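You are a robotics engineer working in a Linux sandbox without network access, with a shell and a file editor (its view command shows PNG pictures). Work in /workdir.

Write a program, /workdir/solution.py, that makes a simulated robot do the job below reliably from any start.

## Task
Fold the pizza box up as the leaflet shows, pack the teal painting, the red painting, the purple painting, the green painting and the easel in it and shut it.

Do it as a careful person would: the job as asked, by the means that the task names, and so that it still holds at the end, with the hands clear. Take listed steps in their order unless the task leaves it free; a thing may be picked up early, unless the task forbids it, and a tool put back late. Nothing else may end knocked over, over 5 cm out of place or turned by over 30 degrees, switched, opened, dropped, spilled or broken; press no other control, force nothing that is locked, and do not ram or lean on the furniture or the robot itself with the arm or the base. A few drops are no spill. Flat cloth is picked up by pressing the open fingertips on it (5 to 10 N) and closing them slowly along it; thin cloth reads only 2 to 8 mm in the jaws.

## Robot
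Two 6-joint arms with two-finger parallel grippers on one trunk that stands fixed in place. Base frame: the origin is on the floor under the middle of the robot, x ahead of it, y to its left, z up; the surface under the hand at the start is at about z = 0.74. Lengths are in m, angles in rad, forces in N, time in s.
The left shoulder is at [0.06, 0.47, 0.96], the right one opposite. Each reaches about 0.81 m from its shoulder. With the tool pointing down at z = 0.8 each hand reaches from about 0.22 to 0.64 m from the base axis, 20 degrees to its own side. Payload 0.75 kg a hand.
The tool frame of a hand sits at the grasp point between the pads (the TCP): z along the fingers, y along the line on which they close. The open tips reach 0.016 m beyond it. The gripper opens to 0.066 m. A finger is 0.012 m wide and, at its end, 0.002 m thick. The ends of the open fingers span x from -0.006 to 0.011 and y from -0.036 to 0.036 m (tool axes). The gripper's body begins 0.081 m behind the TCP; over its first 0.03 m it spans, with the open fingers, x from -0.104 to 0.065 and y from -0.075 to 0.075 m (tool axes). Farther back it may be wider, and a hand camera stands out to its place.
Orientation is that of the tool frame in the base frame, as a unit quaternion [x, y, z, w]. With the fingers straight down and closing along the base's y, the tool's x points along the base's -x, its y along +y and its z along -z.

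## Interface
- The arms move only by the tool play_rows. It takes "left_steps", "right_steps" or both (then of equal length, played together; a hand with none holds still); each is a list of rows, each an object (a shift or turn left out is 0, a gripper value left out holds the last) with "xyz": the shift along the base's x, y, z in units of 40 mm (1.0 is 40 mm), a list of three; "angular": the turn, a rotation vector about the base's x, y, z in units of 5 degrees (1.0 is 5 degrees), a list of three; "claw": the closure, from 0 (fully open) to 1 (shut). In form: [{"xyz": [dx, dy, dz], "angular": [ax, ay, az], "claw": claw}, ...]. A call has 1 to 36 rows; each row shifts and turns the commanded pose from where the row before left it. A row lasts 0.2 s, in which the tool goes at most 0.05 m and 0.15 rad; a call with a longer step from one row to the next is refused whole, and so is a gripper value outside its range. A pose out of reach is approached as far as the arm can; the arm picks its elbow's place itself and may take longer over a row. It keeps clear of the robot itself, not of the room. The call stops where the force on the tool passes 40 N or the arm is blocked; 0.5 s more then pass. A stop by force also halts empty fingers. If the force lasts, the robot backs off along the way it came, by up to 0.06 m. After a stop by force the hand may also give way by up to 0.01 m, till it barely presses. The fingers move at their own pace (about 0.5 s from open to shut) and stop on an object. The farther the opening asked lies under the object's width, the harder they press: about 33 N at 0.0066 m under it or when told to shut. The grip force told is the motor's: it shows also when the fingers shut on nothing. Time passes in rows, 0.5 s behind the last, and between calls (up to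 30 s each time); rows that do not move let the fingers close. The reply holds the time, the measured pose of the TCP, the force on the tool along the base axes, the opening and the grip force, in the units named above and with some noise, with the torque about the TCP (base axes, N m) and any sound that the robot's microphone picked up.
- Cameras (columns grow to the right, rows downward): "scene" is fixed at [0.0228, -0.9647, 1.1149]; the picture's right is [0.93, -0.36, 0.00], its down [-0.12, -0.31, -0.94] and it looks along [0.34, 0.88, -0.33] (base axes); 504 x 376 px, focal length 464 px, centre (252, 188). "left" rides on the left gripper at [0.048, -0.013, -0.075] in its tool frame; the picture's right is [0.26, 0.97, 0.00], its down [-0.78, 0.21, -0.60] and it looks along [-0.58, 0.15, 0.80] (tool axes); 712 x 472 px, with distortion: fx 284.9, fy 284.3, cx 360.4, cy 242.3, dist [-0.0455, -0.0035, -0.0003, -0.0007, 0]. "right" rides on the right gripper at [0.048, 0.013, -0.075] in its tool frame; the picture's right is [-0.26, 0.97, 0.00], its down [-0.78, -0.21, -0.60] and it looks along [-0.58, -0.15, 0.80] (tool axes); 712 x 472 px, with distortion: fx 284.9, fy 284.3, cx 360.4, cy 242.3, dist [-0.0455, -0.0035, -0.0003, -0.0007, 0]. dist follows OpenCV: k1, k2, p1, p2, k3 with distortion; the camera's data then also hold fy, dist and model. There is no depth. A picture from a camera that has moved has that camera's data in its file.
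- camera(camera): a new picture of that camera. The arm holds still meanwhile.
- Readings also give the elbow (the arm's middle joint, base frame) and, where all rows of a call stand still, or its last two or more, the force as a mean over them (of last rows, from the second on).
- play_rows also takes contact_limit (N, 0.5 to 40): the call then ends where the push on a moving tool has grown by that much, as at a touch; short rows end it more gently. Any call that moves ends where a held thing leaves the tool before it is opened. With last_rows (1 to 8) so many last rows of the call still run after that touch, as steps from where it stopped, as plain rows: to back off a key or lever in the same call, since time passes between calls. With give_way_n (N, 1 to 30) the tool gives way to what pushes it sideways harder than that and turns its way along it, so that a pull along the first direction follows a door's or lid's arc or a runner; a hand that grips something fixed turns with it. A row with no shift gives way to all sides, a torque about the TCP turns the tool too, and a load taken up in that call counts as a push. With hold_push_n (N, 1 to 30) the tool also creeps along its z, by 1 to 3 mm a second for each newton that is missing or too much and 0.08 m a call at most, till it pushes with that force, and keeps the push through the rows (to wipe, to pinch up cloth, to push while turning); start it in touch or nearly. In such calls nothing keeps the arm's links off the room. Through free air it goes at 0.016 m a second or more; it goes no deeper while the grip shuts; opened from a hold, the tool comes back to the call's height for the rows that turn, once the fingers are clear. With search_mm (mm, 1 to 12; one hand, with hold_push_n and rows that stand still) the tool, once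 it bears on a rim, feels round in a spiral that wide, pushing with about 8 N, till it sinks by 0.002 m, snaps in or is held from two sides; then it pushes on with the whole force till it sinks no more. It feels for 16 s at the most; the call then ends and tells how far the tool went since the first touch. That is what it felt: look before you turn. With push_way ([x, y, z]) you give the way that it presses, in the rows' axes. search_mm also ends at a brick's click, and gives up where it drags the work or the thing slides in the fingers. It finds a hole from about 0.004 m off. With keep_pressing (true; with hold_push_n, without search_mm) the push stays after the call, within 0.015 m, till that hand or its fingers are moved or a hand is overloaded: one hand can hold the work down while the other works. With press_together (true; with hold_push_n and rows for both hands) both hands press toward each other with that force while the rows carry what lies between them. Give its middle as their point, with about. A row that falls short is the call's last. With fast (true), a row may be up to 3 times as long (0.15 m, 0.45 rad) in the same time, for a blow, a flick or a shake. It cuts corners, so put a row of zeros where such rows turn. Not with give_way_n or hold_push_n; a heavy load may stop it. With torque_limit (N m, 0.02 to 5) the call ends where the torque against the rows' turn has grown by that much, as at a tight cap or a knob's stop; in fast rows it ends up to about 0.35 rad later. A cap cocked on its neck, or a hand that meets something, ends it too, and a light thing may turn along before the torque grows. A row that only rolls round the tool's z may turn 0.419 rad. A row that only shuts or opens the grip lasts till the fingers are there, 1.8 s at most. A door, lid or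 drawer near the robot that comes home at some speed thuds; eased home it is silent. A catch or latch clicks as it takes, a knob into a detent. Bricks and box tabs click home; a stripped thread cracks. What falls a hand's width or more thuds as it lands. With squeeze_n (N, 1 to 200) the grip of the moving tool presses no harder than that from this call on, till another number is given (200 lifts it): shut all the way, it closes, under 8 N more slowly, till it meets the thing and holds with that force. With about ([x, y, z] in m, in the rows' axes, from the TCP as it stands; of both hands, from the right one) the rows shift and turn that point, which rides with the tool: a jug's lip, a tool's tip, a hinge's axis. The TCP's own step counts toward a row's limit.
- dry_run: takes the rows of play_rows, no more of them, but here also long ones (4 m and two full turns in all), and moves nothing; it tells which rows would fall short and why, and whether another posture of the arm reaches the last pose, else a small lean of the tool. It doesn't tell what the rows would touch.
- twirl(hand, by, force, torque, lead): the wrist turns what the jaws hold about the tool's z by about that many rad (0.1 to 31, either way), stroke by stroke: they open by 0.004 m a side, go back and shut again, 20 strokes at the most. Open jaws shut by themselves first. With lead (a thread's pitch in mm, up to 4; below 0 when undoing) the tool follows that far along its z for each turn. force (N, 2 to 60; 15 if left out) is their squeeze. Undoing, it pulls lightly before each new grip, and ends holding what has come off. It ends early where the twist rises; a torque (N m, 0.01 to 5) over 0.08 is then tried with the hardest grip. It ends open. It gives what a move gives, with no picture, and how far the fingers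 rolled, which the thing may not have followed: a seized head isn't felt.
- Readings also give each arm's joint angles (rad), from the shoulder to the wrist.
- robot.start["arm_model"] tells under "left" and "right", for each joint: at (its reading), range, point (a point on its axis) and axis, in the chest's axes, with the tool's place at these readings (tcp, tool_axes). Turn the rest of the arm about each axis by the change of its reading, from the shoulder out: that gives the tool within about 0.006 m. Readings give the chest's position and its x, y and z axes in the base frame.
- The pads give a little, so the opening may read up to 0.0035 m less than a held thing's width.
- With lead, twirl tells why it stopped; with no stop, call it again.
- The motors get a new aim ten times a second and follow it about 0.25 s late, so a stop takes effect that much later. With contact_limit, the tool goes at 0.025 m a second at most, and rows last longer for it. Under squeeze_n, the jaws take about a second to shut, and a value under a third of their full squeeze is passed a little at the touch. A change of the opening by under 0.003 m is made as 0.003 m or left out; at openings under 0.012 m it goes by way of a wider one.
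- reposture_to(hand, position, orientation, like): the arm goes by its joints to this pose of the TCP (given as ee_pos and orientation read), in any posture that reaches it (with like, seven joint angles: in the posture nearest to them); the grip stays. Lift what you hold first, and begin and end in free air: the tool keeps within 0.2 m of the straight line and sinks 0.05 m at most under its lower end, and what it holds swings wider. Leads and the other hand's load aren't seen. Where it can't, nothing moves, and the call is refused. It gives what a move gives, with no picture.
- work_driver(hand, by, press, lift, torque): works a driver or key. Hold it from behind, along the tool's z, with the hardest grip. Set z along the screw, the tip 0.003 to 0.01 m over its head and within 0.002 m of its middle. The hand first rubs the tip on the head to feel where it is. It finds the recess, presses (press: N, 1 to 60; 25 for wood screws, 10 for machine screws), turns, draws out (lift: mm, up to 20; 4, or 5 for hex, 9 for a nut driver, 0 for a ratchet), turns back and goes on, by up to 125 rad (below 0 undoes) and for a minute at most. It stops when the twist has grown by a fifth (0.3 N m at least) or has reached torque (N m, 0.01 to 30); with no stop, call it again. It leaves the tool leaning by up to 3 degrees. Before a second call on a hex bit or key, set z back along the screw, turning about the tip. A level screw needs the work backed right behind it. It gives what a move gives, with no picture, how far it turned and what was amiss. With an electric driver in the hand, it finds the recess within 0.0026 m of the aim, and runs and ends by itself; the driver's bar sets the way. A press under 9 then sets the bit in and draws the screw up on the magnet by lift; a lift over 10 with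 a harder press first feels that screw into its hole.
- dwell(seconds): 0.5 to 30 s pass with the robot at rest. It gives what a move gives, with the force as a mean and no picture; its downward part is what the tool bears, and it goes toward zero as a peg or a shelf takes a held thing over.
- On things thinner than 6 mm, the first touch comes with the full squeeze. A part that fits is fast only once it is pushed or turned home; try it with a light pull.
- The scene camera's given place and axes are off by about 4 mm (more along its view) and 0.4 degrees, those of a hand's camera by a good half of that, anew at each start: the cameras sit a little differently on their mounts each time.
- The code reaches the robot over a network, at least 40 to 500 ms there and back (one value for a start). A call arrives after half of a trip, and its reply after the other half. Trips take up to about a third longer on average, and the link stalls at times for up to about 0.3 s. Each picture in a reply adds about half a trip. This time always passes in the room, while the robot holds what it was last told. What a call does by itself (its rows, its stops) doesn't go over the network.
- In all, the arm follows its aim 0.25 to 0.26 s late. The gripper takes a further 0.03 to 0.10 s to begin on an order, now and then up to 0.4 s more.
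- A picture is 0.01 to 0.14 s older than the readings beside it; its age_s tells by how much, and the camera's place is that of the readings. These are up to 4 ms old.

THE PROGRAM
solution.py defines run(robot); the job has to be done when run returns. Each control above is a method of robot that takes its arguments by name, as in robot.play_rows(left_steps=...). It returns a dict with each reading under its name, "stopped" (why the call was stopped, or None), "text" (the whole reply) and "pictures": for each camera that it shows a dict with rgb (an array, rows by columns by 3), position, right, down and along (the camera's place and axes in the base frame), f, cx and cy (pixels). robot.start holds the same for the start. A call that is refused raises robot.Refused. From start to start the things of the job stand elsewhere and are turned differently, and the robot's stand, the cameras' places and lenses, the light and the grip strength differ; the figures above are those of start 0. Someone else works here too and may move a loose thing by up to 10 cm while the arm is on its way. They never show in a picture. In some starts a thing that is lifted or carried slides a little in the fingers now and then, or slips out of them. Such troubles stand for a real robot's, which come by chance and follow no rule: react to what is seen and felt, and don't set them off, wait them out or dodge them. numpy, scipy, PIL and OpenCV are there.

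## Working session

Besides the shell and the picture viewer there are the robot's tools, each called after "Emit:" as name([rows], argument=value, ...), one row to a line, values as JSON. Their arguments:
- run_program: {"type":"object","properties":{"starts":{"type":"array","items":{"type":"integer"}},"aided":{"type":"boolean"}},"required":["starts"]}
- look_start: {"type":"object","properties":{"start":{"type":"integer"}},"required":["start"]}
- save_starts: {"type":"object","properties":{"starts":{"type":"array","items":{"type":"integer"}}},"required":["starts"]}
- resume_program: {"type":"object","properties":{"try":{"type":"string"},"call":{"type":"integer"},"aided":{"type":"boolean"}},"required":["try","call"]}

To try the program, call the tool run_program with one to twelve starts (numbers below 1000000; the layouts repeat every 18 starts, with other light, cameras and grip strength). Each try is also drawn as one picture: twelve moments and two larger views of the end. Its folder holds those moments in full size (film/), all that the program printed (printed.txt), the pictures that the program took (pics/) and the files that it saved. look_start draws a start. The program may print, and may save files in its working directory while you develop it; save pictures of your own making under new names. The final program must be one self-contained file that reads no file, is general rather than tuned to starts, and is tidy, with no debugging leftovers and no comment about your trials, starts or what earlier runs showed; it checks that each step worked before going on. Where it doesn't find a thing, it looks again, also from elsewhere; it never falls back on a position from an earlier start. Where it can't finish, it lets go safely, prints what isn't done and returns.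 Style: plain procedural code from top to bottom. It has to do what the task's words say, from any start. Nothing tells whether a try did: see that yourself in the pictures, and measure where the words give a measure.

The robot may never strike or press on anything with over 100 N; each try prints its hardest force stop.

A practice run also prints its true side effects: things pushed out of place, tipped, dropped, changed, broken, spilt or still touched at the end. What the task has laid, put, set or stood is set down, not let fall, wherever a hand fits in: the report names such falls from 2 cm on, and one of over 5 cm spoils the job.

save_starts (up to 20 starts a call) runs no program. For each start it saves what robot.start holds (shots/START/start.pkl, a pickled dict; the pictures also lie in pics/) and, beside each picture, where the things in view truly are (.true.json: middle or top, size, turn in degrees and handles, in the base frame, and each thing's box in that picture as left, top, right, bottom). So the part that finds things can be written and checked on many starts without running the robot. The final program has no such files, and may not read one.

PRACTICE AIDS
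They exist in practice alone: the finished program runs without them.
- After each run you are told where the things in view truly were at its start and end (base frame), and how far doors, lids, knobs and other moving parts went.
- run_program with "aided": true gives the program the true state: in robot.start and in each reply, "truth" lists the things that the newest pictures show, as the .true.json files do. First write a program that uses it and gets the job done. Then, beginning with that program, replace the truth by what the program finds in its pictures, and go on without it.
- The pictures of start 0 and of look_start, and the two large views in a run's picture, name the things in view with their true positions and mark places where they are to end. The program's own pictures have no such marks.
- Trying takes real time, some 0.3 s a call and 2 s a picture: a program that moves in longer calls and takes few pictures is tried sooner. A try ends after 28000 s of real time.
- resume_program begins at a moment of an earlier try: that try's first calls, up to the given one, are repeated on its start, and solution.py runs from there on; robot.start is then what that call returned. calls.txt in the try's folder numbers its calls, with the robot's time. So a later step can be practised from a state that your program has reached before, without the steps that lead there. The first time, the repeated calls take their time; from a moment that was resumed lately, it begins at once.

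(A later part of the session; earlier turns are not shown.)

```bash
cd /workdir; cat src/b_box.py src/b_track.py
```

```text
# ---------------------------------------------------------------- the box

# Box frame: origin on the table under the middle of the floor, y toward the slotted front wall, z up.
# Each panel: parent, a point of its crease, the crease's axis, its outline in the flat blank (mm),
# and which edges of the outline are cut. "far" is +x, "near" is -x.
CARD = 0.003


def make_panels():
    def whole(half):
        return half + [(-x, y) for x, y in half[::-1]]

    panels = {
        "floor": (None, (0, 0), (1, 0), whole([(96.5, -91.5), (96.5, 91.5)]), ()),
        "front": ("floor", (0, 91.5), (1, 0), whole([(98, 91.5), (98, 139.6)]), (0, 2)),
        "top": ("front", (0, 139.6), (1, 0), whole([(93.8, 139.6), (93.8, 146.3)]), (0, 2)),
        "inner": ("top", (0, 146.3), (1, 0), whole([(93.8, 146.3), (91.1, 192.6), (70, 192.6), (69, 195.6),
                                                    (36, 195.6), (35, 192.6)]), tuple(range(11))),
        "back": ("floor", (0, -91.5), (-1, 0), whole([(96.5, -139.6), (96.5, -91.5)]), (0, 2)),
        "lid": ("back", (0, -139.6), (-1, 0), whole([(93.3, -313.6), (93.3, -139.6)]), ()),
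        "flap": ("lid", (0, -313.6), (-1, 0), whole([(76, -354.3), (87.8, -313.6)]), (0, 2, 3))}
    for sign, name in ((1, "far"), (-1, "near")):
        for part, parent, point, axis, outline, cut in (
                ("side", "floor", (96.5, 0), (0, -sign), [(96.5, -88.2), (144.7, -88.2), (144.7, 88.2), (96.5, 88.2)], (1,)),
                ("front ear", name + " side", (0, 88.2), (1, 0),
                 [(99.1, 88.2), (142.8, 88.2), (142.8, 128.3), (132.9, 148.2), (99.1, 148.2)], (1, 2, 3, 4)),
                ("back ear", name + " side", (0, -88.2), (-1, 0),
                 [(99.4, -88.2), (142.9, -88.2), (142.9, -124.2), (133, -144), (99.4, -144)], (1, 2, 3, 4)),
                ("wing", "lid", (93.3, 0), (0, -sign), [(93.3, -306.9), (132.5, -291.7), (132.5, -190.3), (120, -166.9),
                                                        (110, -154.5), (101, -148.6), (93.3, -146.6)], (0, 1, 2, 3, 4, 5))):
            panels[name + " " + part] = (parent, (sign * point[0], point[1]), axis,
                                         [(sign * x, y) for x, y in outline], cut)
    made = {}
    for name, (parent, point, axis, outline, cut) in panels.items():
        outline = np.array(outline, float) / 1000
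        along = np.roll(outline, -1, axis=0) - outline
        sense = np.sign(np.sum(outline[:, 0] * along[:, 1] - outline[:, 1] * along[:, 0]))
        outward = sense * np.c_[along[:, 1], -along[:, 0]] / np.linalg.norm(along, axis=1)[:, None]
        made[name] = SimpleNamespace(parent=parent, pivot=np.r_[mm(*point), CARD / 2], axis=np.r_[axis, 0.0],
                                     outline=outline, outward=outward, cut=cut)
    return made


PANELS = make_panels()
CREASES = [name for name in PANELS if name != "floor"]


def box_frame(place):
    """Rotation and origin of the box frame for a place (x, y, yaw)."""
    return turn(EZ, place[2]), np.r_[place[:2], TABLE]


def panel_frames(place, folds):
    """For each panel the rotation and shift that take flat-blank points to the base frame (folds in degrees)."""
    frames = {"floor": box_frame(place)}
    for name in CREASES:
        panel = PANELS[name]
        rot, shift = frames[panel.parent]
        folded = rot @ deg(panel.axis, folds[name])
        frames[name] = folded, shift + (rot - folded) @ panel.pivot
    return frames


def edge_samples(name, edges, spacing):
    """Points along edges of a panel's outline, and the outward direction at each."""
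    panel, points, outward = PANELS[name], [np.zeros((0, 2))], [np.zeros((0, 2))]
    for index in edges:
        a, b = panel.outline[index], panel.outline[(index + 1) % len(panel.outline)]
        count = int(np.linalg.norm(b - a) / spacing)
        if count >= 2:
            points.append(a + (np.arange(count)[:, None] + 1) / (count + 1) * (b - a))
            outward.append(np.tile(panel.outward[index], (count, 1)))
    return np.vstack(points), np.vstack(outward)


def blank_outline():
    """Samples of the flat blank's outer outline (the narrow slits left out)."""
    parts = [edge_samples(name, panel.cut[:-1] if "ear" in name else panel.cut, 0.004)
             for name, panel in PANELS.items() if name not in ("front", "top", "back")]
    return np.vstack([part[0] for part in parts]), np.vstack([part[1] for part in parts])


# ---------------------------------------------------------------- pictures

def project(view, points, rot=None, pos=None):
    """Pixels of base-frame points, and whether each lies within the lens's field."""
    local = (points - (view.pos if pos is None else pos)) @ (view.rot if rot is None else rot)
    depth = np.maximum(local[..., 2], 1e-4)
    x, y = local[..., 0] / depth, local[..., 1] / depth
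    k1, k2, p1, p2, k3 = view.dist
    r2 = np.minimum(x * x + y * y, 3.6)
    gain = 1 + r2 * (k1 + r2 * (k2 + r2 * k3))
    u = (x * gain + 2 * p1 * x * y + p2 * (r2 + 2 * x * x)) * view.lens[0, 0] + view.lens[0, 2]
    v = (y * gain + p1 * (r2 + 2 * y * y) + 2 * p2 * x * y) * view.lens[1, 1] + view.lens[1, 2]
    height, width = view.rgb.shape[:2]
    seen = (local[..., 2] > 0.01) & (r2 < 3.5) & (u > 0) & (v > 0) & (u < width - 1) & (v < height - 1)
    return np.stack([u, v], axis=-1), seen


def sample(image, pixels, outside=np.nan):
    return map_coordinates(image, [pixels[..., 1], pixels[..., 0]], order=1, cval=outside)


def camera_pose(arm, view, flaw):
    """Where a hand's camera truly was, for given flaws of the arm."""
    pos, rot = chain(arm, view.q + joint_error(flaw, view.torques))[:2]
    return rot @ from_vec(flaw[11:14]) @ view.mount[0], pos + rot @ (view.mount[1] + flaw[8:11])


def white_balance(rgb):
    """The gains that take a camera's colour cast away, from a picture that shows much of the grey table."""
    pixels = cv2.blur(rgb, (5, 5))[::4, ::4].reshape(-1, 3) + 1.0
    pixels = pixels[(pixels.mean(axis=1) > 0.8 * np.median(pixels)) & (pixels.max(axis=1) < 254)]
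    warmth = np.log(pixels[:, 0] / pixels[:, 2])
    grey = np.median(pixels[np.abs(warmth - np.percentile(warmth, 25)) < 0.1], axis=0)
    return (TABLE_TINT * grey.mean() / grey).astype(np.float32)


def make_view(job, camera, picture):
    rgb = np.ascontiguousarray(np.asarray(picture["rgb"])[..., :3])
    if camera not in job.gains:
        job.gains[camera] = white_balance(rgb)
    smooth = cv2.GaussianBlur(rgb.astype(np.float32), (0, 0), 0.7) * job.gains[camera]
    total = smooth.sum(axis=2)
    view = SimpleNamespace(
        camera=camera, rgb=rgb, smooth=smooth, light=total / 3, warmth=(smooth[..., 0] - smooth[..., 2]) / (total + 30),
        lens=np.array([[picture["f"], 0, picture["cx"]], [0, picture.get("fy", picture["f"]), picture["cy"]], [0, 0, 1]]),
        dist=np.array(picture.get("dist", [0] * 5), float), pos=np.array(picture["position"], float),
        rot=nearest_rotation(np.array([picture["right"], picture["down"], picture["along"]], float).T))
    black = (view.light < 75) & (view.warmth < 0.06)
    view.hidden = cv2.dilate(cv2.morphologyEx(black.astype(np.uint8), cv2.MORPH_OPEN, np.ones((5, 5))),
                             np.ones((5, 5))).astype(np.float32)
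    if camera in job.arms:
        arm = job.arms[camera]
        view.q, view.torques = arm.q.copy(), weight_torques(arm, arm.q)
        view.mount = arm.read[1].T @ view.rot, arm.read[1].T @ (view.pos - arm.read[0])
        view.rot, view.pos = camera_pose(arm, view, arm.flaw)
    return view


def look(job, camera):
    return make_view(job, camera, job.robot.camera(camera=camera)["pictures"][camera])


def top_down(view, image, xs, ys, height):
    """An image resampled on a level plane (0 outside the picture): rows along the base's x, columns along its y."""
    grid = np.stack([*np.meshgrid(xs, ys, indexing="ij"), np.full((len(xs), len(ys)), height)], axis=-1)
    pixels, seen = project(view, grid)
    pixels = pixels.astype(np.float32)
    return cv2.remap(image.astype(np.float32), pixels[..., 0], pixels[..., 1], cv2.INTER_LINEAR) * seen


def brownness(view):
    """For each pixel: from -1 for the grey of the table to 1 for the brown of card or wood."""
    return np.clip((view.warmth - np.percentile(view.warmth[view.hidden == 0], 25) - 0.08) / 0.03, -1, 1)


def search_flat(views, outlines, box=None):
    """Coarse places of a flat brown shape, one for each yaw, with their scores and the best first.
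    The shape is matched against the brown areas on the table, those of the box left out."""
    cell = 0.006
    xs, ys = np.arange(-0.25, 1.15, cell), np.arange(-1.1, 0.95, cell)
    grid, votes = np.stack(np.meshgrid(xs, ys, indexing="ij"), axis=-1), np.zeros((len(xs), len(ys)), np.float32)
    for view in views:
        near = np.linalg.norm(grid - view.pos[:2], axis=2) < 0.55
        votes += near * top_down(view, brownness(view) * (view.hidden == 0), xs, ys, TABLE)
    if box is not None:
        covered = np.zeros(votes.shape, np.uint8)
        covered[tuple(np.round((box[:, :2] - grid[0, 0]) / cell).astype(int).T)] = 1
        votes[(cv2.dilate(covered, np.ones((5, 5))) > 0) | (grid[..., 0] < BODY_X)] = -0.3
    votes, options = np.clip(votes, -1, 1), []
    for yaw in np.radians(np.arange(-180, 180, 3)):
        shape = np.zeros((141, 141), np.uint8)
        for outline in outlines:
            corners = outline @ turn(EZ, yaw)[:2, :2].T / cell + 70
            cv2.fillPoly(shape, [np.round(corners[:, ::-1]).astype(np.int32)], 1)
        template = 2.0 * shape - cv2.dilate(shape, np.ones((11, 11)))
        score = cv2.matchTemplate(votes, template.astype(np.float32), cv2.TM_CCORR) / np.abs(template).sum()
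        row, column = np.unravel_index(score.argmax(), score.shape)
        options.append((score.max(), np.array([xs[row + 70], ys[column + 70], yaw])))
    return sorted(options, key=lambda option: -option[0])


def find_edges(view, pixels, normals, reach):
    """Along each normal, the offset of the strongest step from card to table, and whether there is one."""
    offsets = np.arange(-reach - 2, reach + 2.01, 0.5)
    line = pixels[:, None] + offsets[None, :, None] * normals[:, None]
    profile = np.where(sample(view.hidden, line, 1) > 0, np.nan, sample(view.warmth, line))
    drop, offsets = np.nan_to_num(profile[:, :-4] - profile[:, 4:]), offsets[2:-2]
    peak = np.clip((drop * (1 - 0.3 * np.abs(offsets) / reach)).argmax(axis=1), 1, len(offsets) - 2)
    before, at, after = (drop[np.arange(len(peak)), peak + shift] for shift in (-1, 0, 1))
    fine = 0.5 * np.clip(0.5 * (before - after) / np.minimum(before - 2 * at + after, -1e-9), -1, 1)
    return offsets[peak] + fine, (at > 0.025) & (before > 0) & (after > 0)


def edge_normals(view, points, along, outward, rot=None, pos=None):
    """Pixels of edge points, unit normals of the edges in the picture (outward), and which are in view."""
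    pixels, seen = project(view, points, rot, pos)
    tangent = project(view, points + 0.001 * along, rot, pos)[0] - pixels
    normals = np.c_[tangent[:, 1], -tangent[:, 0]] / (np.linalg.norm(tangent, axis=1)[:, None] + 1e-9)
    facing = ((project(view, points + 0.001 * outward, rot, pos)[0] - pixels) * normals).sum(axis=1)
    return pixels, normals * np.where(facing < 0, -1, 1)[:, None], seen


def register_blank(view, place, reaches, nudge=(0, 0, 0)):
    """Fits the camera's pose to the flat blank's outline; returns the matched edges and their share."""
    flat, flat_out = blank_outline()
    box_rot, box_pos = box_frame(place)
    outward = np.c_[flat_out, np.zeros(len(flat))] @ box_rot.T
    rot, pos = from_vec(nudge) @ view.rot, view.pos
    for reach in reaches:
        facing = ((pos - box_pos - np.c_[flat, np.zeros(len(flat))] @ box_rot.T) * outward).sum(axis=1) > 0
        local = np.c_[flat, np.where(facing, 0, CARD)]
        points = local @ box_rot.T + box_pos
        pixels, normals, seen = edge_normals(view, points, np.cross(EZ, outward), outward, rot, pos)
        seen &= (sample(view.hidden, pixels, 1) == 0) & (points[:, 0] > SHADE_X)
        offsets, found = find_edges(view, pixels, normals, reach)
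        found &= seen
        target = (pixels + offsets[:, None] * normals)[found]

        def misses(x):
            r, p = from_vec(x[:3]) @ rot, pos + x[3:]
            edges = ((project(view, points[found], r, p)[0] - target) * normals[found]).sum(axis=1)
            return np.r_[edges, (p - view.pos) * reach / 0.06, to_vec(r @ view.rot.T) * reach / 0.3]

        fit = least_squares(misses, np.zeros(6), loss="cauchy", f_scale=reach / 4, x_scale=[1, 1, 1, 0.3, 0.3, 0.3],
                            max_nfev=12)
        rot, pos = from_vec(fit.x[:3]) @ rot, pos + fit.x[3:]
    good = np.abs(fit.fun[:-6]) < 1.0
    return SimpleNamespace(view=view, local=local[found][good], target=target[good], normals=normals[found][good],
                           count=good.sum(), share=good.sum() / max(seen.sum(), 1))


def match_blank(view, place, sure):
    """register_blank from several first guesses; None if the outline is not there."""
    best = register_blank(view, place, (12, 8, 5, 3) if sure else (40, 30, 20, 12, 8, 5, 3))
    for nudge in np.vstack([np.zeros(3), 0.07 * np.eye(3), -0.07 * np.eye(3)]):
        if best.share > 0.75:
            break
        other = register_blank(view, place, (40, 30, 20, 12, 8, 5, 3), nudge)
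        best = other if other.count > best.count else best
    return best if best.share > 0.55 and best.count > 50 else None


def add_match(job, match):
    """Fits joint zeros, flex and camera mounts of both arms, and the blank's places, to all matched outlines.
    A new match that does not agree with the others is left out; tells if it was taken."""
    arms, matches = [job.arms[hand] for hand in HANDS], job.matches + [(len(job.places) - 1, match)]
    first = np.r_[arms[0].flaw, arms[1].flaw, np.ravel(job.places)]

    def misses(x):
        flaws, rows = dict(zip(HANDS, x[:28].reshape(2, 14))), []
        for index, match in matches:
            view, (box_rot, box_pos) = match.view, box_frame(x[28:].reshape(-1, 3)[index])
            rot, pos = camera_pose(job.arms[view.camera], view, flaws[view.camera])
            pixels = project(view, match.local @ box_rot.T + box_pos, rot, pos)[0]
            rows.append(((pixels - match.target) * match.normals).sum(axis=1) * np.sqrt(12 / match.count))
        return np.concatenate(rows + [(flaw - FLAW_GUESS) / FLAW_SPREAD for flaw in flaws.values()]
                              + [(x[28:] - first[28:]) / 0.1])

    fit = least_squares(misses, first, x_scale=np.r_[FLAW_SPREAD, FLAW_SPREAD, [0.01] * (len(first) - 28)], max_nfev=10)
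    print("match", match.view.camera, match.count, "%.2f" % match.share, "%.1f" % (fit.cost - job.misfit))
    if fit.cost > job.misfit + 16:
        return False
    arms[0].flaw, arms[1].flaw = fit.x[:14], fit.x[14:28]
    job.matches, job.misfit, job.places = matches, fit.cost, list(fit.x[28:].reshape(-1, 3))
    job.place = job.places[-1]
    return True


# ---------------------------------------------------------------- following the box as it is folded

def make_rim():
    """Samples of all panels' edges on both faces: panel number, point and direction in the flat blank."""
    parts = []
    for number, name in enumerate(PANELS):
        points, outward = edge_samples(name, range(len(PANELS[name].outline)), 0.005)
        parts += [np.c_[np.full(len(points), number), points, np.full(len(points), face), outward[:, ::-1] * [1, -1], 0 * points[:, 0]]
                  for face in (0, CARD)]
    rim = np.vstack(parts)
    return SimpleNamespace(panel=rim[:, 0].astype(int), local=rim[:, 1:4], along=rim[:, 4:])


def make_raster():
    """The flat blank in cells of half a millimetre, each holding its panel's number."""
    raster = np.full((1600, 1600), -1, np.int16)
    for number, panel in enumerate(PANELS.values()):
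        cv2.fillPoly(raster, [np.round(panel.outline[:, ::-1] * 2000 + 800).astype(np.int32)], number)
    return raster


def make_skin():
    """Samples all over the panels: panel number and point in the flat blank."""
    rows, columns = np.nonzero(RASTER[::24, ::24] >= 0)
    inside = np.c_[rows * 0.012 - 0.4, columns * 0.012 - 0.4, np.full(len(rows), CARD / 2)]
    return SimpleNamespace(panel=RASTER[::24, ::24][rows, columns], local=inside)


RIM, RASTER = make_rim(), make_raster()
SKIN = make_skin()


def stacked_frames(place, folds):
    frames = panel_frames(place, folds)
    return np.array([frames[name][0] for name in PANELS]), np.array([frames[name][1] for name in PANELS])


def placed(samples, frames, chosen=slice(None)):
    """Base-frame points of samples of the blank."""
    panel = samples.panel[chosen]
    return np.einsum("nij,nj->ni", frames[0][panel], samples.local[chosen]) + frames[1][panel]


def meets_box(frames, origin, rays):
    hit = np.zeros(rays.shape[:-1], bool)
    for number, (rot, shift) in enumerate(zip(*frames)):
        start, ways = (origin - shift) @ rot, rays @ rot
        for face in (0, CARD):
            far = (face - start[2]) / np.where(np.abs(ways[..., 2]) < 1e-6, 1e-6, ways[..., 2])
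            cells = np.clip((start[:2] + far[..., None] * ways[..., :2]) * 2000 + 800.5, 0, 1599).astype(int)
            hit |= (far > 0) & (RASTER[cells[..., 0], cells[..., 1]] == number)
    return hit


def silhouette(view, frames):
    """The rim samples that bound the box in a picture: their numbers, pixels and outward normals."""
    points = placed(RIM, frames)
    pixels, seen = project(view, points)
    chosen = np.flatnonzero(seen & (sample(view.hidden, pixels, 1) == 0) & (points[:, 0] > SHADE_X))
    rays, along = points[chosen] - view.pos, np.einsum("nij,nj->ni", frames[0][RIM.panel[chosen]], RIM.along[chosen])
    rays /= np.linalg.norm(rays, axis=1)[:, None]
    aside = np.cross(rays, along)
    size = np.linalg.norm(aside, axis=1)
    aside /= size[:, None] + 1e-9
    hit = meets_box(frames, view.pos, rays + np.array([-0.018, -0.003, 0.003, 0.018])[:, None, None] * aside)
    keep = (hit[0] == hit[1]) & (hit[1] != hit[2]) & (hit[2] == hit[3]) & (size > 0.3)
    outward = aside * np.where(hit[1], 1, -1)[:, None]
    return (chosen[keep], *edge_normals(view, points[chosen[keep]], along[keep], outward[keep])[:2])


def fit_box(views, place, folds, free, reaches):
    """Fits the box's place, and the folds named in free (with their spreads), to its outline in the pictures."""
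    first, spread = np.r_[place, [folds[name] for name in free]], np.r_[0.03, 0.03, 0.15, list(free.values())]

    def state(x):
        x = first + x * spread
        return x[:3], {**folds, **dict(zip(free, x[3:]))}

    def misses(x):
        frames = stacked_frames(*state(x))
        return np.concatenate([((project(view, placed(RIM, frames, chosen))[0] - target) * normals).sum(axis=1)
                               for view, chosen, target, normals in edges] + [x * reach / 2])

    x = np.zeros(len(first))
    for reach in reaches:
        frames, edges, expected = stacked_frames(*state(x)), [], 0
        for view in views:
            chosen, pixels, normals = silhouette(view, frames)
            offsets, found = find_edges(view, pixels, normals, reach)
            edges.append((view, chosen[found], (pixels + offsets[:, None] * normals)[found], normals[found]))
            expected += len(chosen)
        fit = least_squares(misses, x, loss="cauchy", f_scale=reach / 4, max_nfev=8)
        x = fit.x
    count = np.sum(np.abs(fit.fun[:-len(x)]) < 1.3)
    doubt = 3 * spread * np.sqrt(np.diag(np.linalg.inv(fit.jac.T @ fit.jac + 9 * np.eye(len(x)))))
    return SimpleNamespace(place=state(x)[0], folds=state(x)[1], count=count, share=count / max(expected, 1),
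                           score=count - 0.6 * (expected - count), doubt=doubt)


def likely_places(views, place, folds):
    """The places near a place at which the box would cover the most brown and the least grey in the pictures."""
    skin, options = placed(SKIN, stacked_frames(np.zeros(3), folds), slice(0, None, 2)), []
    shifts = np.mgrid[-0.14:0.141:0.014, -0.14:0.141:0.014, 0:1].reshape(3, -1).T + np.r_[place[:2], 0]
    votes = [np.where(view.hidden > 0, 0, 2 * brownness(view) - 1) for view in views]
    for yaw in place[2] + np.radians(np.arange(-42, 43, 7)):
        points, score = shifts[:, None] + skin @ turn(EZ, yaw).T, 0
        for view, vote in zip(views, votes):
            pixels, seen = project(view, points)
            score = score + (seen * sample(vote, pixels, 0)).sum(axis=1)
        options.append((score.max(), *shifts[score.argmax(), :2], yaw))
    return [np.array(option[1:]) for option in sorted(options, reverse=True)[:3]]
```

```bash
cd /workdir; cat src/c_survey.py src/dev.py
```

```text
# ---------------------------------------------------------------- long moves

def other_hand(hand):
    return HANDS[hand == "left"]


def intrusion(arm, q, other, box):
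    """How far (m) an arm is inside the margins around the other arm, the box, the table, the leaflet and the body."""
    middles, radii = balls_of(arm, q)
    radii = np.r_[0.04, radii[1:]]
    heights = middles[:, 2] - TABLE
    gaps = np.array([gap_between((middles, radii), other) - 0.02, gap_between((middles, radii), box),
                     (heights - radii).min() - 0.03, (middles[:10, 0] - radii[:10]).min() - BODY_X + 0.02,
                     np.maximum(0.85 * (LEAFLET_X - middles[:, 0]) + 0.5 * heights - radii, middles[:, 1] - 0.05).min()])
    return np.maximum(0.02 - gaps, 0).sum()


def raised(arm, q, height):
    """The joints with the hand higher up, and drawn toward the shoulder as far as that takes."""
    pos, rot = chain(arm, q)[:2]
    for pull in (0, 0.4, 0.8, 1.5):
        joints, miss = solve_joints(arm, pos + height * (EZ - pull * unit((pos - arm.points[1]) * [1, 1, 0])), rot, q)
        if miss < 0.001 and joints[2] > 0.45:
            return joints
    return q


def joint_route(arm, stations):
    """Joint angles, a row apart, along straight lines through the stations."""
    route = []
    for a, b in zip(stations, stations[1:]):
        count = 1 + int(max(np.abs(b - a).max() / 0.11, np.linalg.norm(chain(arm, b)[0] - chain(arm, a)[0]) / 0.03))
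        route += list(np.linspace(a, b, count + 1)[1:])
    last = route[-2] if len(route) > 1 else stations[0]
    return route[:-1] + [last + share * (route[-1] - last) for share in (0.6, 0.9, 1)]


def swing(job, hand, point):
    """A long move through free air, over whatever is in the way, and straight in the joints so that the wrist never flips."""
    arm = job.arms[hand]
    start, (end, miss) = true_joints(arm), solve_joints(arm, point.pos, point.rot, posture_for(arm, point.pos, point.rot))
    if miss > 0.003:
        raise Failed("the %s arm cannot reach %s" % (hand, np.round(point.pos, 3)))
    box = np.zeros((1, 3)) if job.place is None else placed(SKIN, stacked_frames(job.place, job.folds))
    obstacles, routes = (balls_now(job, other_hand(hand)), (box, np.full(len(box), 0.005))), []
    for level in (0, 0.87, 0.92, 0.97, 1.03):
        ups = [raised(arm, q, level - chain(arm, q)[0][2]) if chain(arm, q)[0][2] < level else None for q in (start, end)]
        route = joint_route(arm, [start] + [q for q in ups if q is not None] + [end])
        routes.append((sum(intrusion(arm, q, *obstacles) + 0.0005 for q in route), route))
    route = min(routes, key=lambda option: option[0])[1]
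    if not play(job, {hand: [pose(*chain(arm, q)[:2], point.opening) for q in route]}):
        raise Failed("the %s arm was stopped on its way" % hand)


# ---------------------------------------------------------------- finding the blank, calibrating

def make_job(robot):
    return SimpleNamespace(robot=robot, reply=robot.start, arms={hand: make_arm(robot.start, hand) for hand in HANDS},
                           folds=dict.fromkeys(CREASES, 0.0), matches=[], misfit=0.0, places=[], place=None, board=None,
                           edge=None, clicked=False, things={}, lost=set(), gains={})


def in_box(job, *coordinates):
    """Base-frame point for box coordinates in mm."""
    rot, origin = box_frame(job.place)
    return origin + rot @ mm(*coordinates)


def viewpoint(target, distance, heading, pitch, opening=0.0, roll=0.0):
    """A pose whose camera sees the target above the fingertips. The tool is turned by heading about the
    vertical; at pitch 0 it points down, above 0 it points toward where the camera looks."""
    rot = deg(EZ, heading) @ deg(EY, -pitch) @ deg(EX, roll) @ DOWN
    return pose(target - rot @ (distance * unit([-0.3, 0, 0.95]) + [0.048, 0, -0.075]), rot, opening)


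def park(job, hand):
    point = pose([0.33, 0.42 if hand == "left" else -0.42, 1.02], DOWN)
    if np.linalg.norm(true_pose(job.arms[hand])[0] - point.pos) > 0.02:
        swing(job, hand, point)


def view_from(job, hand, point):
    """Takes a picture from a viewpoint, which is drawn toward the middle of the arm's reach as far as need be."""
    arm = job.arms[hand]
    middle = np.array([0.4, 0.5 * arm.points[1][1], point.pos[2]])
    options = [pose(point.pos + share * (middle - point.pos), point.rot, point.opening) for share in np.linspace(0, 1, 21)]
    swing(job, hand, max(options, key=lambda option: min(ease_of(arm, [option]), 0.1)))
    return look(job, hand)


def calibrate_from(job, hand, point):
    """Takes one picture of the flat blank for the calibration."""
    if ease_of(job.arms[hand], [point]) < -1.04:
        return False
    match = match_blank(view_from(job, hand, point), job.place, sure=sum(m.view.camera == hand for _, m in job.matches) >= 3)
    return match is not None and add_match(job, match)


def find_blank(job):
    views = []
    for x, y in ((0.36, -0.28), (0.36, -0.12), (0.36, -0.45), (0.44, -0.28)):
        views.append(view_from(job, "right", pose([x, y, 1.0], deg(EY, 12) @ DOWN, 0.0)))
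        places = [place for _, place in search_flat(views, [panel.outline for panel in PANELS.values()])]
        reverse = next(place for place in places if np.cos(place[2] - places[0][2]) < 0)
        matches = [(match_blank(views[-1], place, sure=False), place) for place in (places[0], reverse)]
        match, place = max(matches, key=lambda option: option[0].count if option[0] else 0)
        if match and match.count > 150:
            job.places.append(place)
            if add_match(job, match):
                return
    raise Failed("the flat box was not found")


def calibrate(job, hand, sights, wanted):
    """With the flat blank as the pattern, finds how an arm's readings are off."""
    for _ in range(2):
        good = 0
        for x, y, distance, heading, pitch, roll in sights:
            good += calibrate_from(job, hand, viewpoint(in_box(job, x, y, 0), distance, heading, pitch, roll=roll))
            if good == wanted:
                break
        if good >= 4:
            return
        park(job, "left")
        find_blank(job)
    raise Failed("the flat box could not be measured")


def find_board(job):
    views = []
    for x, y in ((0.37, 0.05), (0.42, 0.28), (0.3, 0.15), (0.5, 0.18)):
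        views.append(view_from(job, "left", pose([x, y, 1.0], DOWN, JAW)))
        if len(views) > 1:
            score, job.board = search_flat(views, [BOARD[:2] * [[1, 1], [1, -1], [-1, -1], [-1, 1]] / 2],
                                           placed(SKIN, stacked_frames(job.place, job.folds)))[0]
            print("board", score, job.board * [1e3, 1e3, 57.3])
            if score > 0.5:
                return
    raise Failed("the board with the paintings was not found")


def table_edge(views):
    """The x of the table's near edge: a step in brightness that runs along y. Unseen, it lies under the body."""
    xs, ys, steps = np.arange(0.15, 0.42, 0.003), np.arange(-0.45, 0.35, 0.004), []
    for view in views:
        plain = cv2.morphologyEx((brownness(view) > 0).astype(np.uint8), cv2.MORPH_OPEN, np.ones((15, 15))) + view.hidden == 0
        plain = cv2.erode(top_down(view, plain, xs, ys, TABLE), np.ones((7, 3))) > 0.99
        light = np.log(top_down(view, view.light, xs, ys, TABLE) + 10)
        steps.append(np.where(plain, np.roll(light, -2, axis=0) - np.roll(light, 2, axis=0), np.nan))
    steps = np.hstack(steps)[3:-3]
    score = (np.abs(steps) > 0.08).sum(axis=1) / (np.isfinite(steps).sum(axis=1) + 100)
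    return xs[3 + score.argmax()] if score.max() > 0.35 else SHADE_X


def survey(job):
    """Finds the blank, the board and the table's edge, and calibrates both arms."""
    park(job, "left")
    find_blank(job)
    calibrate(job, "right", ((0, -40, 0.30, 60, 0, 0), (0, 60, 0.24, 100, 15, 0), (0, 100, 0.22, 40, 10, 20),
                             (0, 80, 0.22, 0, 25, 0), (0, 20, 0.24, -20, -15, -20), (0, -120, 0.24, -80, 10, 0),
                             (0, -220, 0.22, -120, -10, 0), (0, -200, 0.24, -30, 10, 20), (0, 0, 0.26, 150, -15, 0)), 9)
    park(job, "right")
    calibrate(job, "left", ((0, 100, 0.3, -60, 10, 0), (0, 120, 0.24, -100, 20, 0), (0, 120, 0.22, -20, 10, -25),
                            (0, 130, 0.22, -70, 35, 0), (0, 150, 0.24, -130, 10, 20), (0, 150, 0.22, 20, 0, -30),
                            (0, 130, 0.24, -55, 42, 0), (0, 150, 0.26, -90, 35, -10), (0, 150, 0.26, -30, 30, -30),
                            (0, 150, 0.26, -110, 30, 25), (0, 160, 0.3, -70, 25, 0)), 7)
    find_board(job)
    park(job, "left")
    job.edge = table_edge([match.view for _, match in job.matches])
    job.matches = []
    print("edge", job.edge)


def off_board(job, points):
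    """How far points lie outside the board's outline (below 0: on the board)."""
    beyond = np.abs((points[..., :2] - job.board[:2]) @ turn(EZ, job.board[2])[:2, :2]) - BOARD[:2] / 2
    return np.linalg.norm(np.maximum(beyond, 0), axis=-1) + np.minimum(beyond.max(axis=-1), 0)


# ---------------------------------------------------------------- measuring the box

def best_fit(job, views, places, guesses, free):
    fits = [fit_box(views, place, {**job.folds, **guess}, free, (32, 16, 8, 4, 3)) for place in places for guess in guesses]
    return max(fits, key=lambda fit: fit.score - 5 * sum(max(-3 - fit.folds[name], 0) for name in free))


def adopt(job, fit):
    job.place, job.folds = fit.place, {name: max(angle, 0.0) for name, angle in fit.folds.items()}


def overview(job, guesses=({},), free=None, earlier=()):
    """Looks at the whole box from above, and searches for it if it is not where it was."""
    views = list(earlier)
    for x, y, heading in ((0, -70, 0), (0, -40, 60), (0, -120, -50), (60, 0, 20)):
        views.append(view_from(job, "right", viewpoint(in_box(job, x, y, 0), 0.36, heading, 0, JAW)))
        fit = best_fit(job, views, [job.place], guesses, free or {})
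        if fit.share < 0.7:
            fit = best_fit(job, views, [job.place] + likely_places(views, job.place, job.folds), guesses, free or {})
        report(job, "overview", fit, free)
        if fit.share > 0.75 - 0.05 * len(views) and fit.count > 100:
            return adopt(job, fit)
    raise Failed("the box was not found")


def locate(job, hover, guesses=({},), free=None):
    """Measures the box from a pose close over the work, or else from high up. guesses are for the folds named in free."""
    swing(job, "right", hover)
    views = [look(job, "right")]
    fit = best_fit(job, views, [job.place], guesses, free or {})
    report(job, "locate", fit, free)
    if fit.share > 0.85 and fit.count > 50 and fit.doubt[:2].max() < 0.002:
        return adopt(job, fit)
    overview(job, guesses, free, views)


# ---------------------------------------------------------------- dev helpers
import pickle, base64, time
np.set_printoptions(suppress=True, precision=1, linewidth=220)
NAMES = {"front wall": "front", "wall top": "top", "inner wall": "inner", "back wall": "back", "lid": "lid", "lid flap": "flap"}
for _a, _b in (("left", "far"), ("right", "near")):
    for _c, _d in (("side", "side"), ("front ear", "front ear"), ("back ear", "back ear"), ("lid wing", "wing")):
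        NAMES[_a + " " + _c] = _b + " " + _d
DEV = SimpleNamespace(until=1e99, stops=0, max_stops=1, calls=0, log=[], truth={}, fresh={}, views=[], job=None)

def note_truth(reply):
    if "truth" in reply:
        DEV.fresh = {t["name"]: t for t in reply["truth"]}
        DEV.truth.update(DEV.fresh)

def true_place():
    b = DEV.truth["pizza box"]
    return np.r_[b["centre"][:2], np.radians(b["yaw"] % 360 - 180)]

def true_folds():
    return {NAMES[n[10:]]: t["now"] for n, t in DEV.fresh.items() if "now" in t}

def tstr():
    if "pizza box" not in DEV.truth: return ""
    b = DEV.truth["pizza box"]
    sh = lambda n: "".join(w[0] for w in n.split()) if " " in n else n
    return "box %.0f %.0f %.0f yaw %.0f tilt %s | " % (*(np.array(b["centre"]) * 1e3), b["yaw"] % 360 - 180, b["tilt"]) + " ".join("%s=%.0f" % (sh(n), v) for n, v in sorted(true_folds().items()) if abs(v) > 0.5)

def wrap(robot):
    def mk(name):
        def call(**kw):
            if time.time() > DEV.until: print("FAILED real time", DEV.calls); raise SystemExit
            r = getattr(robot, name)(**kw)
            DEV.calls += 1
            note_truth(r)
            if r.get("stopped"):
                print("  STOP", DEV.calls, r["stopped"][:90]); DEV.stops += "held thing" not in r["stopped"]
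                if DEV.stops > DEV.max_stops: raise SystemExit
            for line in r["text"].split("\n"):
                if name != "dry_run" and any(w in line.lower() for w in ("sound","hear","short","click","micro","thud","crack","snap")): print("  TXT", DEV.calls, line[:200])
            DEV.log.append((DEV.calls, name, {k: v for k, v in r.items() if k not in ("pictures", "text", "truth")},
                            {h: (a.command, a.side.copy(), a.lag.copy()) for h, a in DEV.job.arms.items()} if DEV.job else None))
            return r
        return call
    note_truth(robot.start)
    return SimpleNamespace(start=robot.start, Refused=robot.Refused, **{n: mk(n) for n in ("play_rows", "camera", "dwell", "dry_run", "reposture_to")})

def checkpoint(job, name):
    auto_ck(job)
    print("CHECKPOINT", name, "call", DEV.calls, "t %.0f" % job.reply["time_s"], tstr())

def restore(robot):
    d, DEV.calls, tr = pickle.loads(base64.b64decode(CK))
    DEV.truth = {**tr, **DEV.truth}
    job = SimpleNamespace(**{"clicked": False, "edge": 0.25, "things": {}, "lost": set(), "gains": dict.fromkeys(("left","right","scene"), np.ones(3,np.float32)), **d}, robot=robot, matches=[])
    if "left_ee_pos" in robot.start: take_reply(job, robot.start)
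    DEV.job = job
    for a in job.arms.values():
        if not hasattr(a, "anchor"): a.aim = a.anchor = None
    return job

DEV.cks = {}
def auto_ck(job):
    DEV.cks[DEV.calls] = pickle.dumps(({k: v for k, v in vars(job).items() if k not in ("robot", "reply", "matches", "views")}, DEV.calls, DEV.truth))
_play = play
def play(job, *a, **k):
    DEV.job = job
    r = _play(job, *a, **k); auto_ck(job)
    return r

def dump():
    pickle.dump(DEV.cks, open("cks.pkl", "wb"))
    pickle.dump(DEV.log, open("log.pkl", "wb"))
    flush_views()

def tipbox(job, hand):
    p, r = true_pose(job.arms[hand]); R, t = box_frame(job.place)
    return R.T @ (p + TIP * r[:, 2] - t) * 1e3

def say(job, tag, hand="right"):
    a = job.arms[hand]
    print(DEV.calls, tag, "tip", tipbox(job, hand), "op %.1f" % (a.opening * 1e3), "F", box_frame(job.place)[0].T @ a.force, tstr())

def flush_views():
    with open("views.pkl", "ab") as f:
        while DEV.views: pickle.dump([DEV.views.pop(0)], f)
def load_views(run):
    out = []
    with open("/workdir/runs/%s/views.pkl" % run, "rb") as f:
        while f.peek(1): out += pickle.load(f)
    return out
_look = look
def look(job, camera):
    v = _look(job, camera); auto_ck(job); flush_views()
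    DEV.views.append(dict(call=DEV.calls, gains=job.gains[camera], camera=camera, rgb=v.rgb, lens=v.lens, dist=v.dist, pos=v.pos, rot=v.rot, truth=dict(DEV.truth), fresh=list(DEV.fresh),
                          place=getattr(job, "place", None), folds=dict(getattr(job, "folds", {})), hands={h: (*true_pose(a), a.opening) for h, a in job.arms.items()}))
    return v

def relocate_flat(job, h, target=(0,0,0)):
    v = look(job, h); m = match_blank(v, job.place, sure=True)
    def f(x):
        R, t = box_frame(x); return ((project(v, m.local @ R.T + t)[0] - m.target) * m.normals).sum(axis=1)
    job.place = least_squares(f, job.place, x_scale=[1, 1, 5]).x
def leanof(job,h,out,up):
    r=true_pose(job.arms[h])[1]; return np.degrees(np.arctan2(r[:,2]@out,-r[:,2]@up))
def tips(job,h):
    p, r = true_pose(job.arms[h]); R, t = box_frame(job.place); o=job.arms[h].opening
    return [R.T @ (p + r@[TIP_X,s*o/2,TIP] - t) * 1e3 for s in (-1,1)]
def say2(job,tag,h='right'):
    a=job.arms[h]; t=tips(job,h)
    print(DEV.calls, tag, t[0], t[1], "op %.1f gf %.1f" % (a.opening * 1e3, job.reply[h+'_finger_force']), "F", box_frame(job.place)[0].T @ a.force, tstr().replace('tilt 0 ',''))

def run(robot):
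    try: experiment(restore(wrap(robot)) if CK else make_job(wrap(robot)))
    except (Failed, SystemExit) as e: print("FAILED", e)
    finally: dump()

def true_state(job):
    folds = dict(job.folds); folds.update({NAMES[n[10:]]: t["now"] for n, t in DEV.truth.items() if "now" in t})
    seen = [("floor" if n == "pizza box" else NAMES[n[10:]], t["centre"]) for n, t in DEV.fresh.items() if n == "pizza box" or "now" in t]
    names = {n for n, _ in seen} | {"floor"}
    def whole(n): return n == "floor" or (n in names and whole(PANELS[n].parent))
    seen = [(n, c) for n, c in seen if whole(n)]
    def f(x):
        fr = panel_frames(x, folds)
        return np.r_[np.concatenate([(fr[n][0] @ np.r_[(PANELS[n].outline.min(0) + PANELS[n].outline.max(0)) / 2, 0.0015] + fr[n][1])[:2] - c[:2] for n, c in seen] + [[]]), (x - true_place()) * [0.3, 0.3, 0.03]]
    return least_squares(f, true_place()).x, folds
def set_gauge(job):
    job.gauge = true_state(job)[0], np.array(job.place)
def gauged(job):
    (t0, c0), (t, folds) = job.gauge, true_state(job)
    return np.r_[c0[:2] + turn(EZ, c0[2] - t0[2])[:2, :2] @ (t[:2] - t0[:2]), t[2] + c0[2] - t0[2]], folds
def report(job, tag, fit, free):
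    if "pizza box" not in DEV.truth or not hasattr(job, "gauge"):
        print(DEV.calls, tag, fit.place * [1e3, 1e3, 57.3], "n%d s%.2f" % (fit.count, fit.share), {k: round(fit.folds[k]) for k in free or {}}); return
    place, folds = gauged(job); DEV.views[-1]["true"] = place, folds
    print(DEV.calls, tag, "%.0f %.0f y%.0f" % tuple(fit.place * [1e3, 1e3, 57.3]), "err", (fit.place - place) * [1e3, 1e3, 57.3], "n%d s%.2f d%.1f" % (fit.count, fit.share, fit.doubt[:2].max() * 1e3),
          " ".join("%s %.0f/%.0f" % ("".join(w[0] for w in k.split()), fit.folds[k], folds[k]) for k in free or {}))
def say2(job,tag,h='right'):
    a=job.arms[h]; p, r = true_pose(a); R, t = box_frame(gauged(job)[0] if "pizza box" in DEV.truth and hasattr(job, "gauge") else job.place)
    t=[R.T @ (p + r@[TIP_X,s*a.opening/2,TIP] - t) * 1e3 for s in (-1,1)]
    f=lambda v: " ".join("%.0f" % x for x in v[:2]) + " %.1f" % v[2]
    print(DEV.calls, tag, "[%s][%s] op%.0f gf%.0f F[%.0f %.0f %.0f]" % (f(t[0]), f(t[1]), a.opening * 1e3, job.reply[h+'_finger_force'], *(R.T @ a.force)), tstr().replace('tilt 0 ','').replace('box ',''))
TIP_X=0.004

def tstr():
    if "pizza box" not in DEV.truth: return ""
    b = DEV.truth["pizza box"]; f=dict.fromkeys(CREASES,0); f.update({NAMES[n[10:]]: t["now"] for n, t in DEV.truth.items() if "now" in t})
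    return "%.0f %.0f y%.0f t%s | " % (*(np.array(b["centre"][:2]) * 1e3), b["yaw"] % 360 - 180, b["tilt"]) + " ".join(
        k + ",".join("%.0f" % f[n] for n in names) for k, names in (("s",("far side","near side")),("fe",("far front ear","near front ear")),("be",("far back ear","near back ear")),("F",("front","top","inner")),("w",("far wing","near wing","flap")),("L",("back","lid"))) if any(abs(f[n])>0.5 for n in names) and not (k in ("s","fe","F") and f["inner"]>85 and abs(f["top"]-90)<3))

def tell(job,tag,left,right):
    place,f=gauged(job); j=moved(job,place); L=job.arms['left']; Rr=job.arms['right']; R=box_frame(place)[0]
    c=fingertip(j,'left',left[0]); a=f['back']+f['lid']; d=c-on_lid(f['back'],f['lid'],0.174); B=fingertip(j,'right',right[0])
    e=on_lid(f['back'],f['lid'],0.174)+0.0407*ray(180-a-f['flap'])
    print(DEV.calls,tag,'b%.0f a%.0f f%.0f rho%.0f gap%.1f'%(f['back'],a,f['flap'],1e3*d@ray(180-a-f['flap']),1e3*d@ray(270-a-f['flap'])-1.5),'c',c*1e3,'e',e*1e3,'B',B*1e3,'FL',(R.T@L.force)[1:],'FR',(R.T@Rr.force)[1:],'box',1e3*(place-job.place)[:2],'t',DEV.truth['pizza box']['tilt'])

_print = print
def print(*a, **k):
    if DEV.job is None and __name__ in ("solution",) and not DEV.calls: return _print(*a, **k)
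    with open("dev.txt", "a") as f: _print(*a, file=f)
    if a and str(a[0]).startswith("FAILED") or len(a) > 1 and a[0] == "CHECKPOINT" and a[1] in ("back", "end", "packed"): _print(*a)

def true_thing(job, name):
    t = DEV.truth[name]; (t0, c0) = job.gauge
    return np.r_[c0[:2] + turn(EZ, c0[2] - t0[2])[:2, :2] @ (np.array(t["centre"][:2]) - t0[:2]), t["foot_top_z"][0]], t["yaw"], t["tilt"]
def tell_thing(job, name, tag):
    th = job.things[name]; s = ""
    if name in DEV.truth and hasattr(job, "gauge"):
        p, yaw, tilt = true_thing(job, name); s = "err %s y%.0f tilt %s" % ((th.foot - p) * 1e3, (np.degrees(th.yaw) - yaw + 45) % 90 - 45, tilt)
    print(DEV.calls, tag, name[:5], th.foot * 1e3, "y%.0f s%.2f" % (np.degrees(th.yaw), th.score), "box", box_coordinates(job, th.foot), s)
def say_grip(job, hand, name, tag):
    a = job.arms[hand]; p, r = true_pose(a)
    print(DEV.calls, tag, hand, "tip", (p + tip_lever(r, 0, 0)) * 1e3, "op %.1f" % (a.opening * 1e3), "F", a.force, "t %.0f" % job.reply["time_s"])

DEV.aborts=0
def force_abort(job, stage):
    if DEV.aborts and stage[0]==162:
        DEV.aborts-=1; print("FORCED ABORT"); return True
    return False
```

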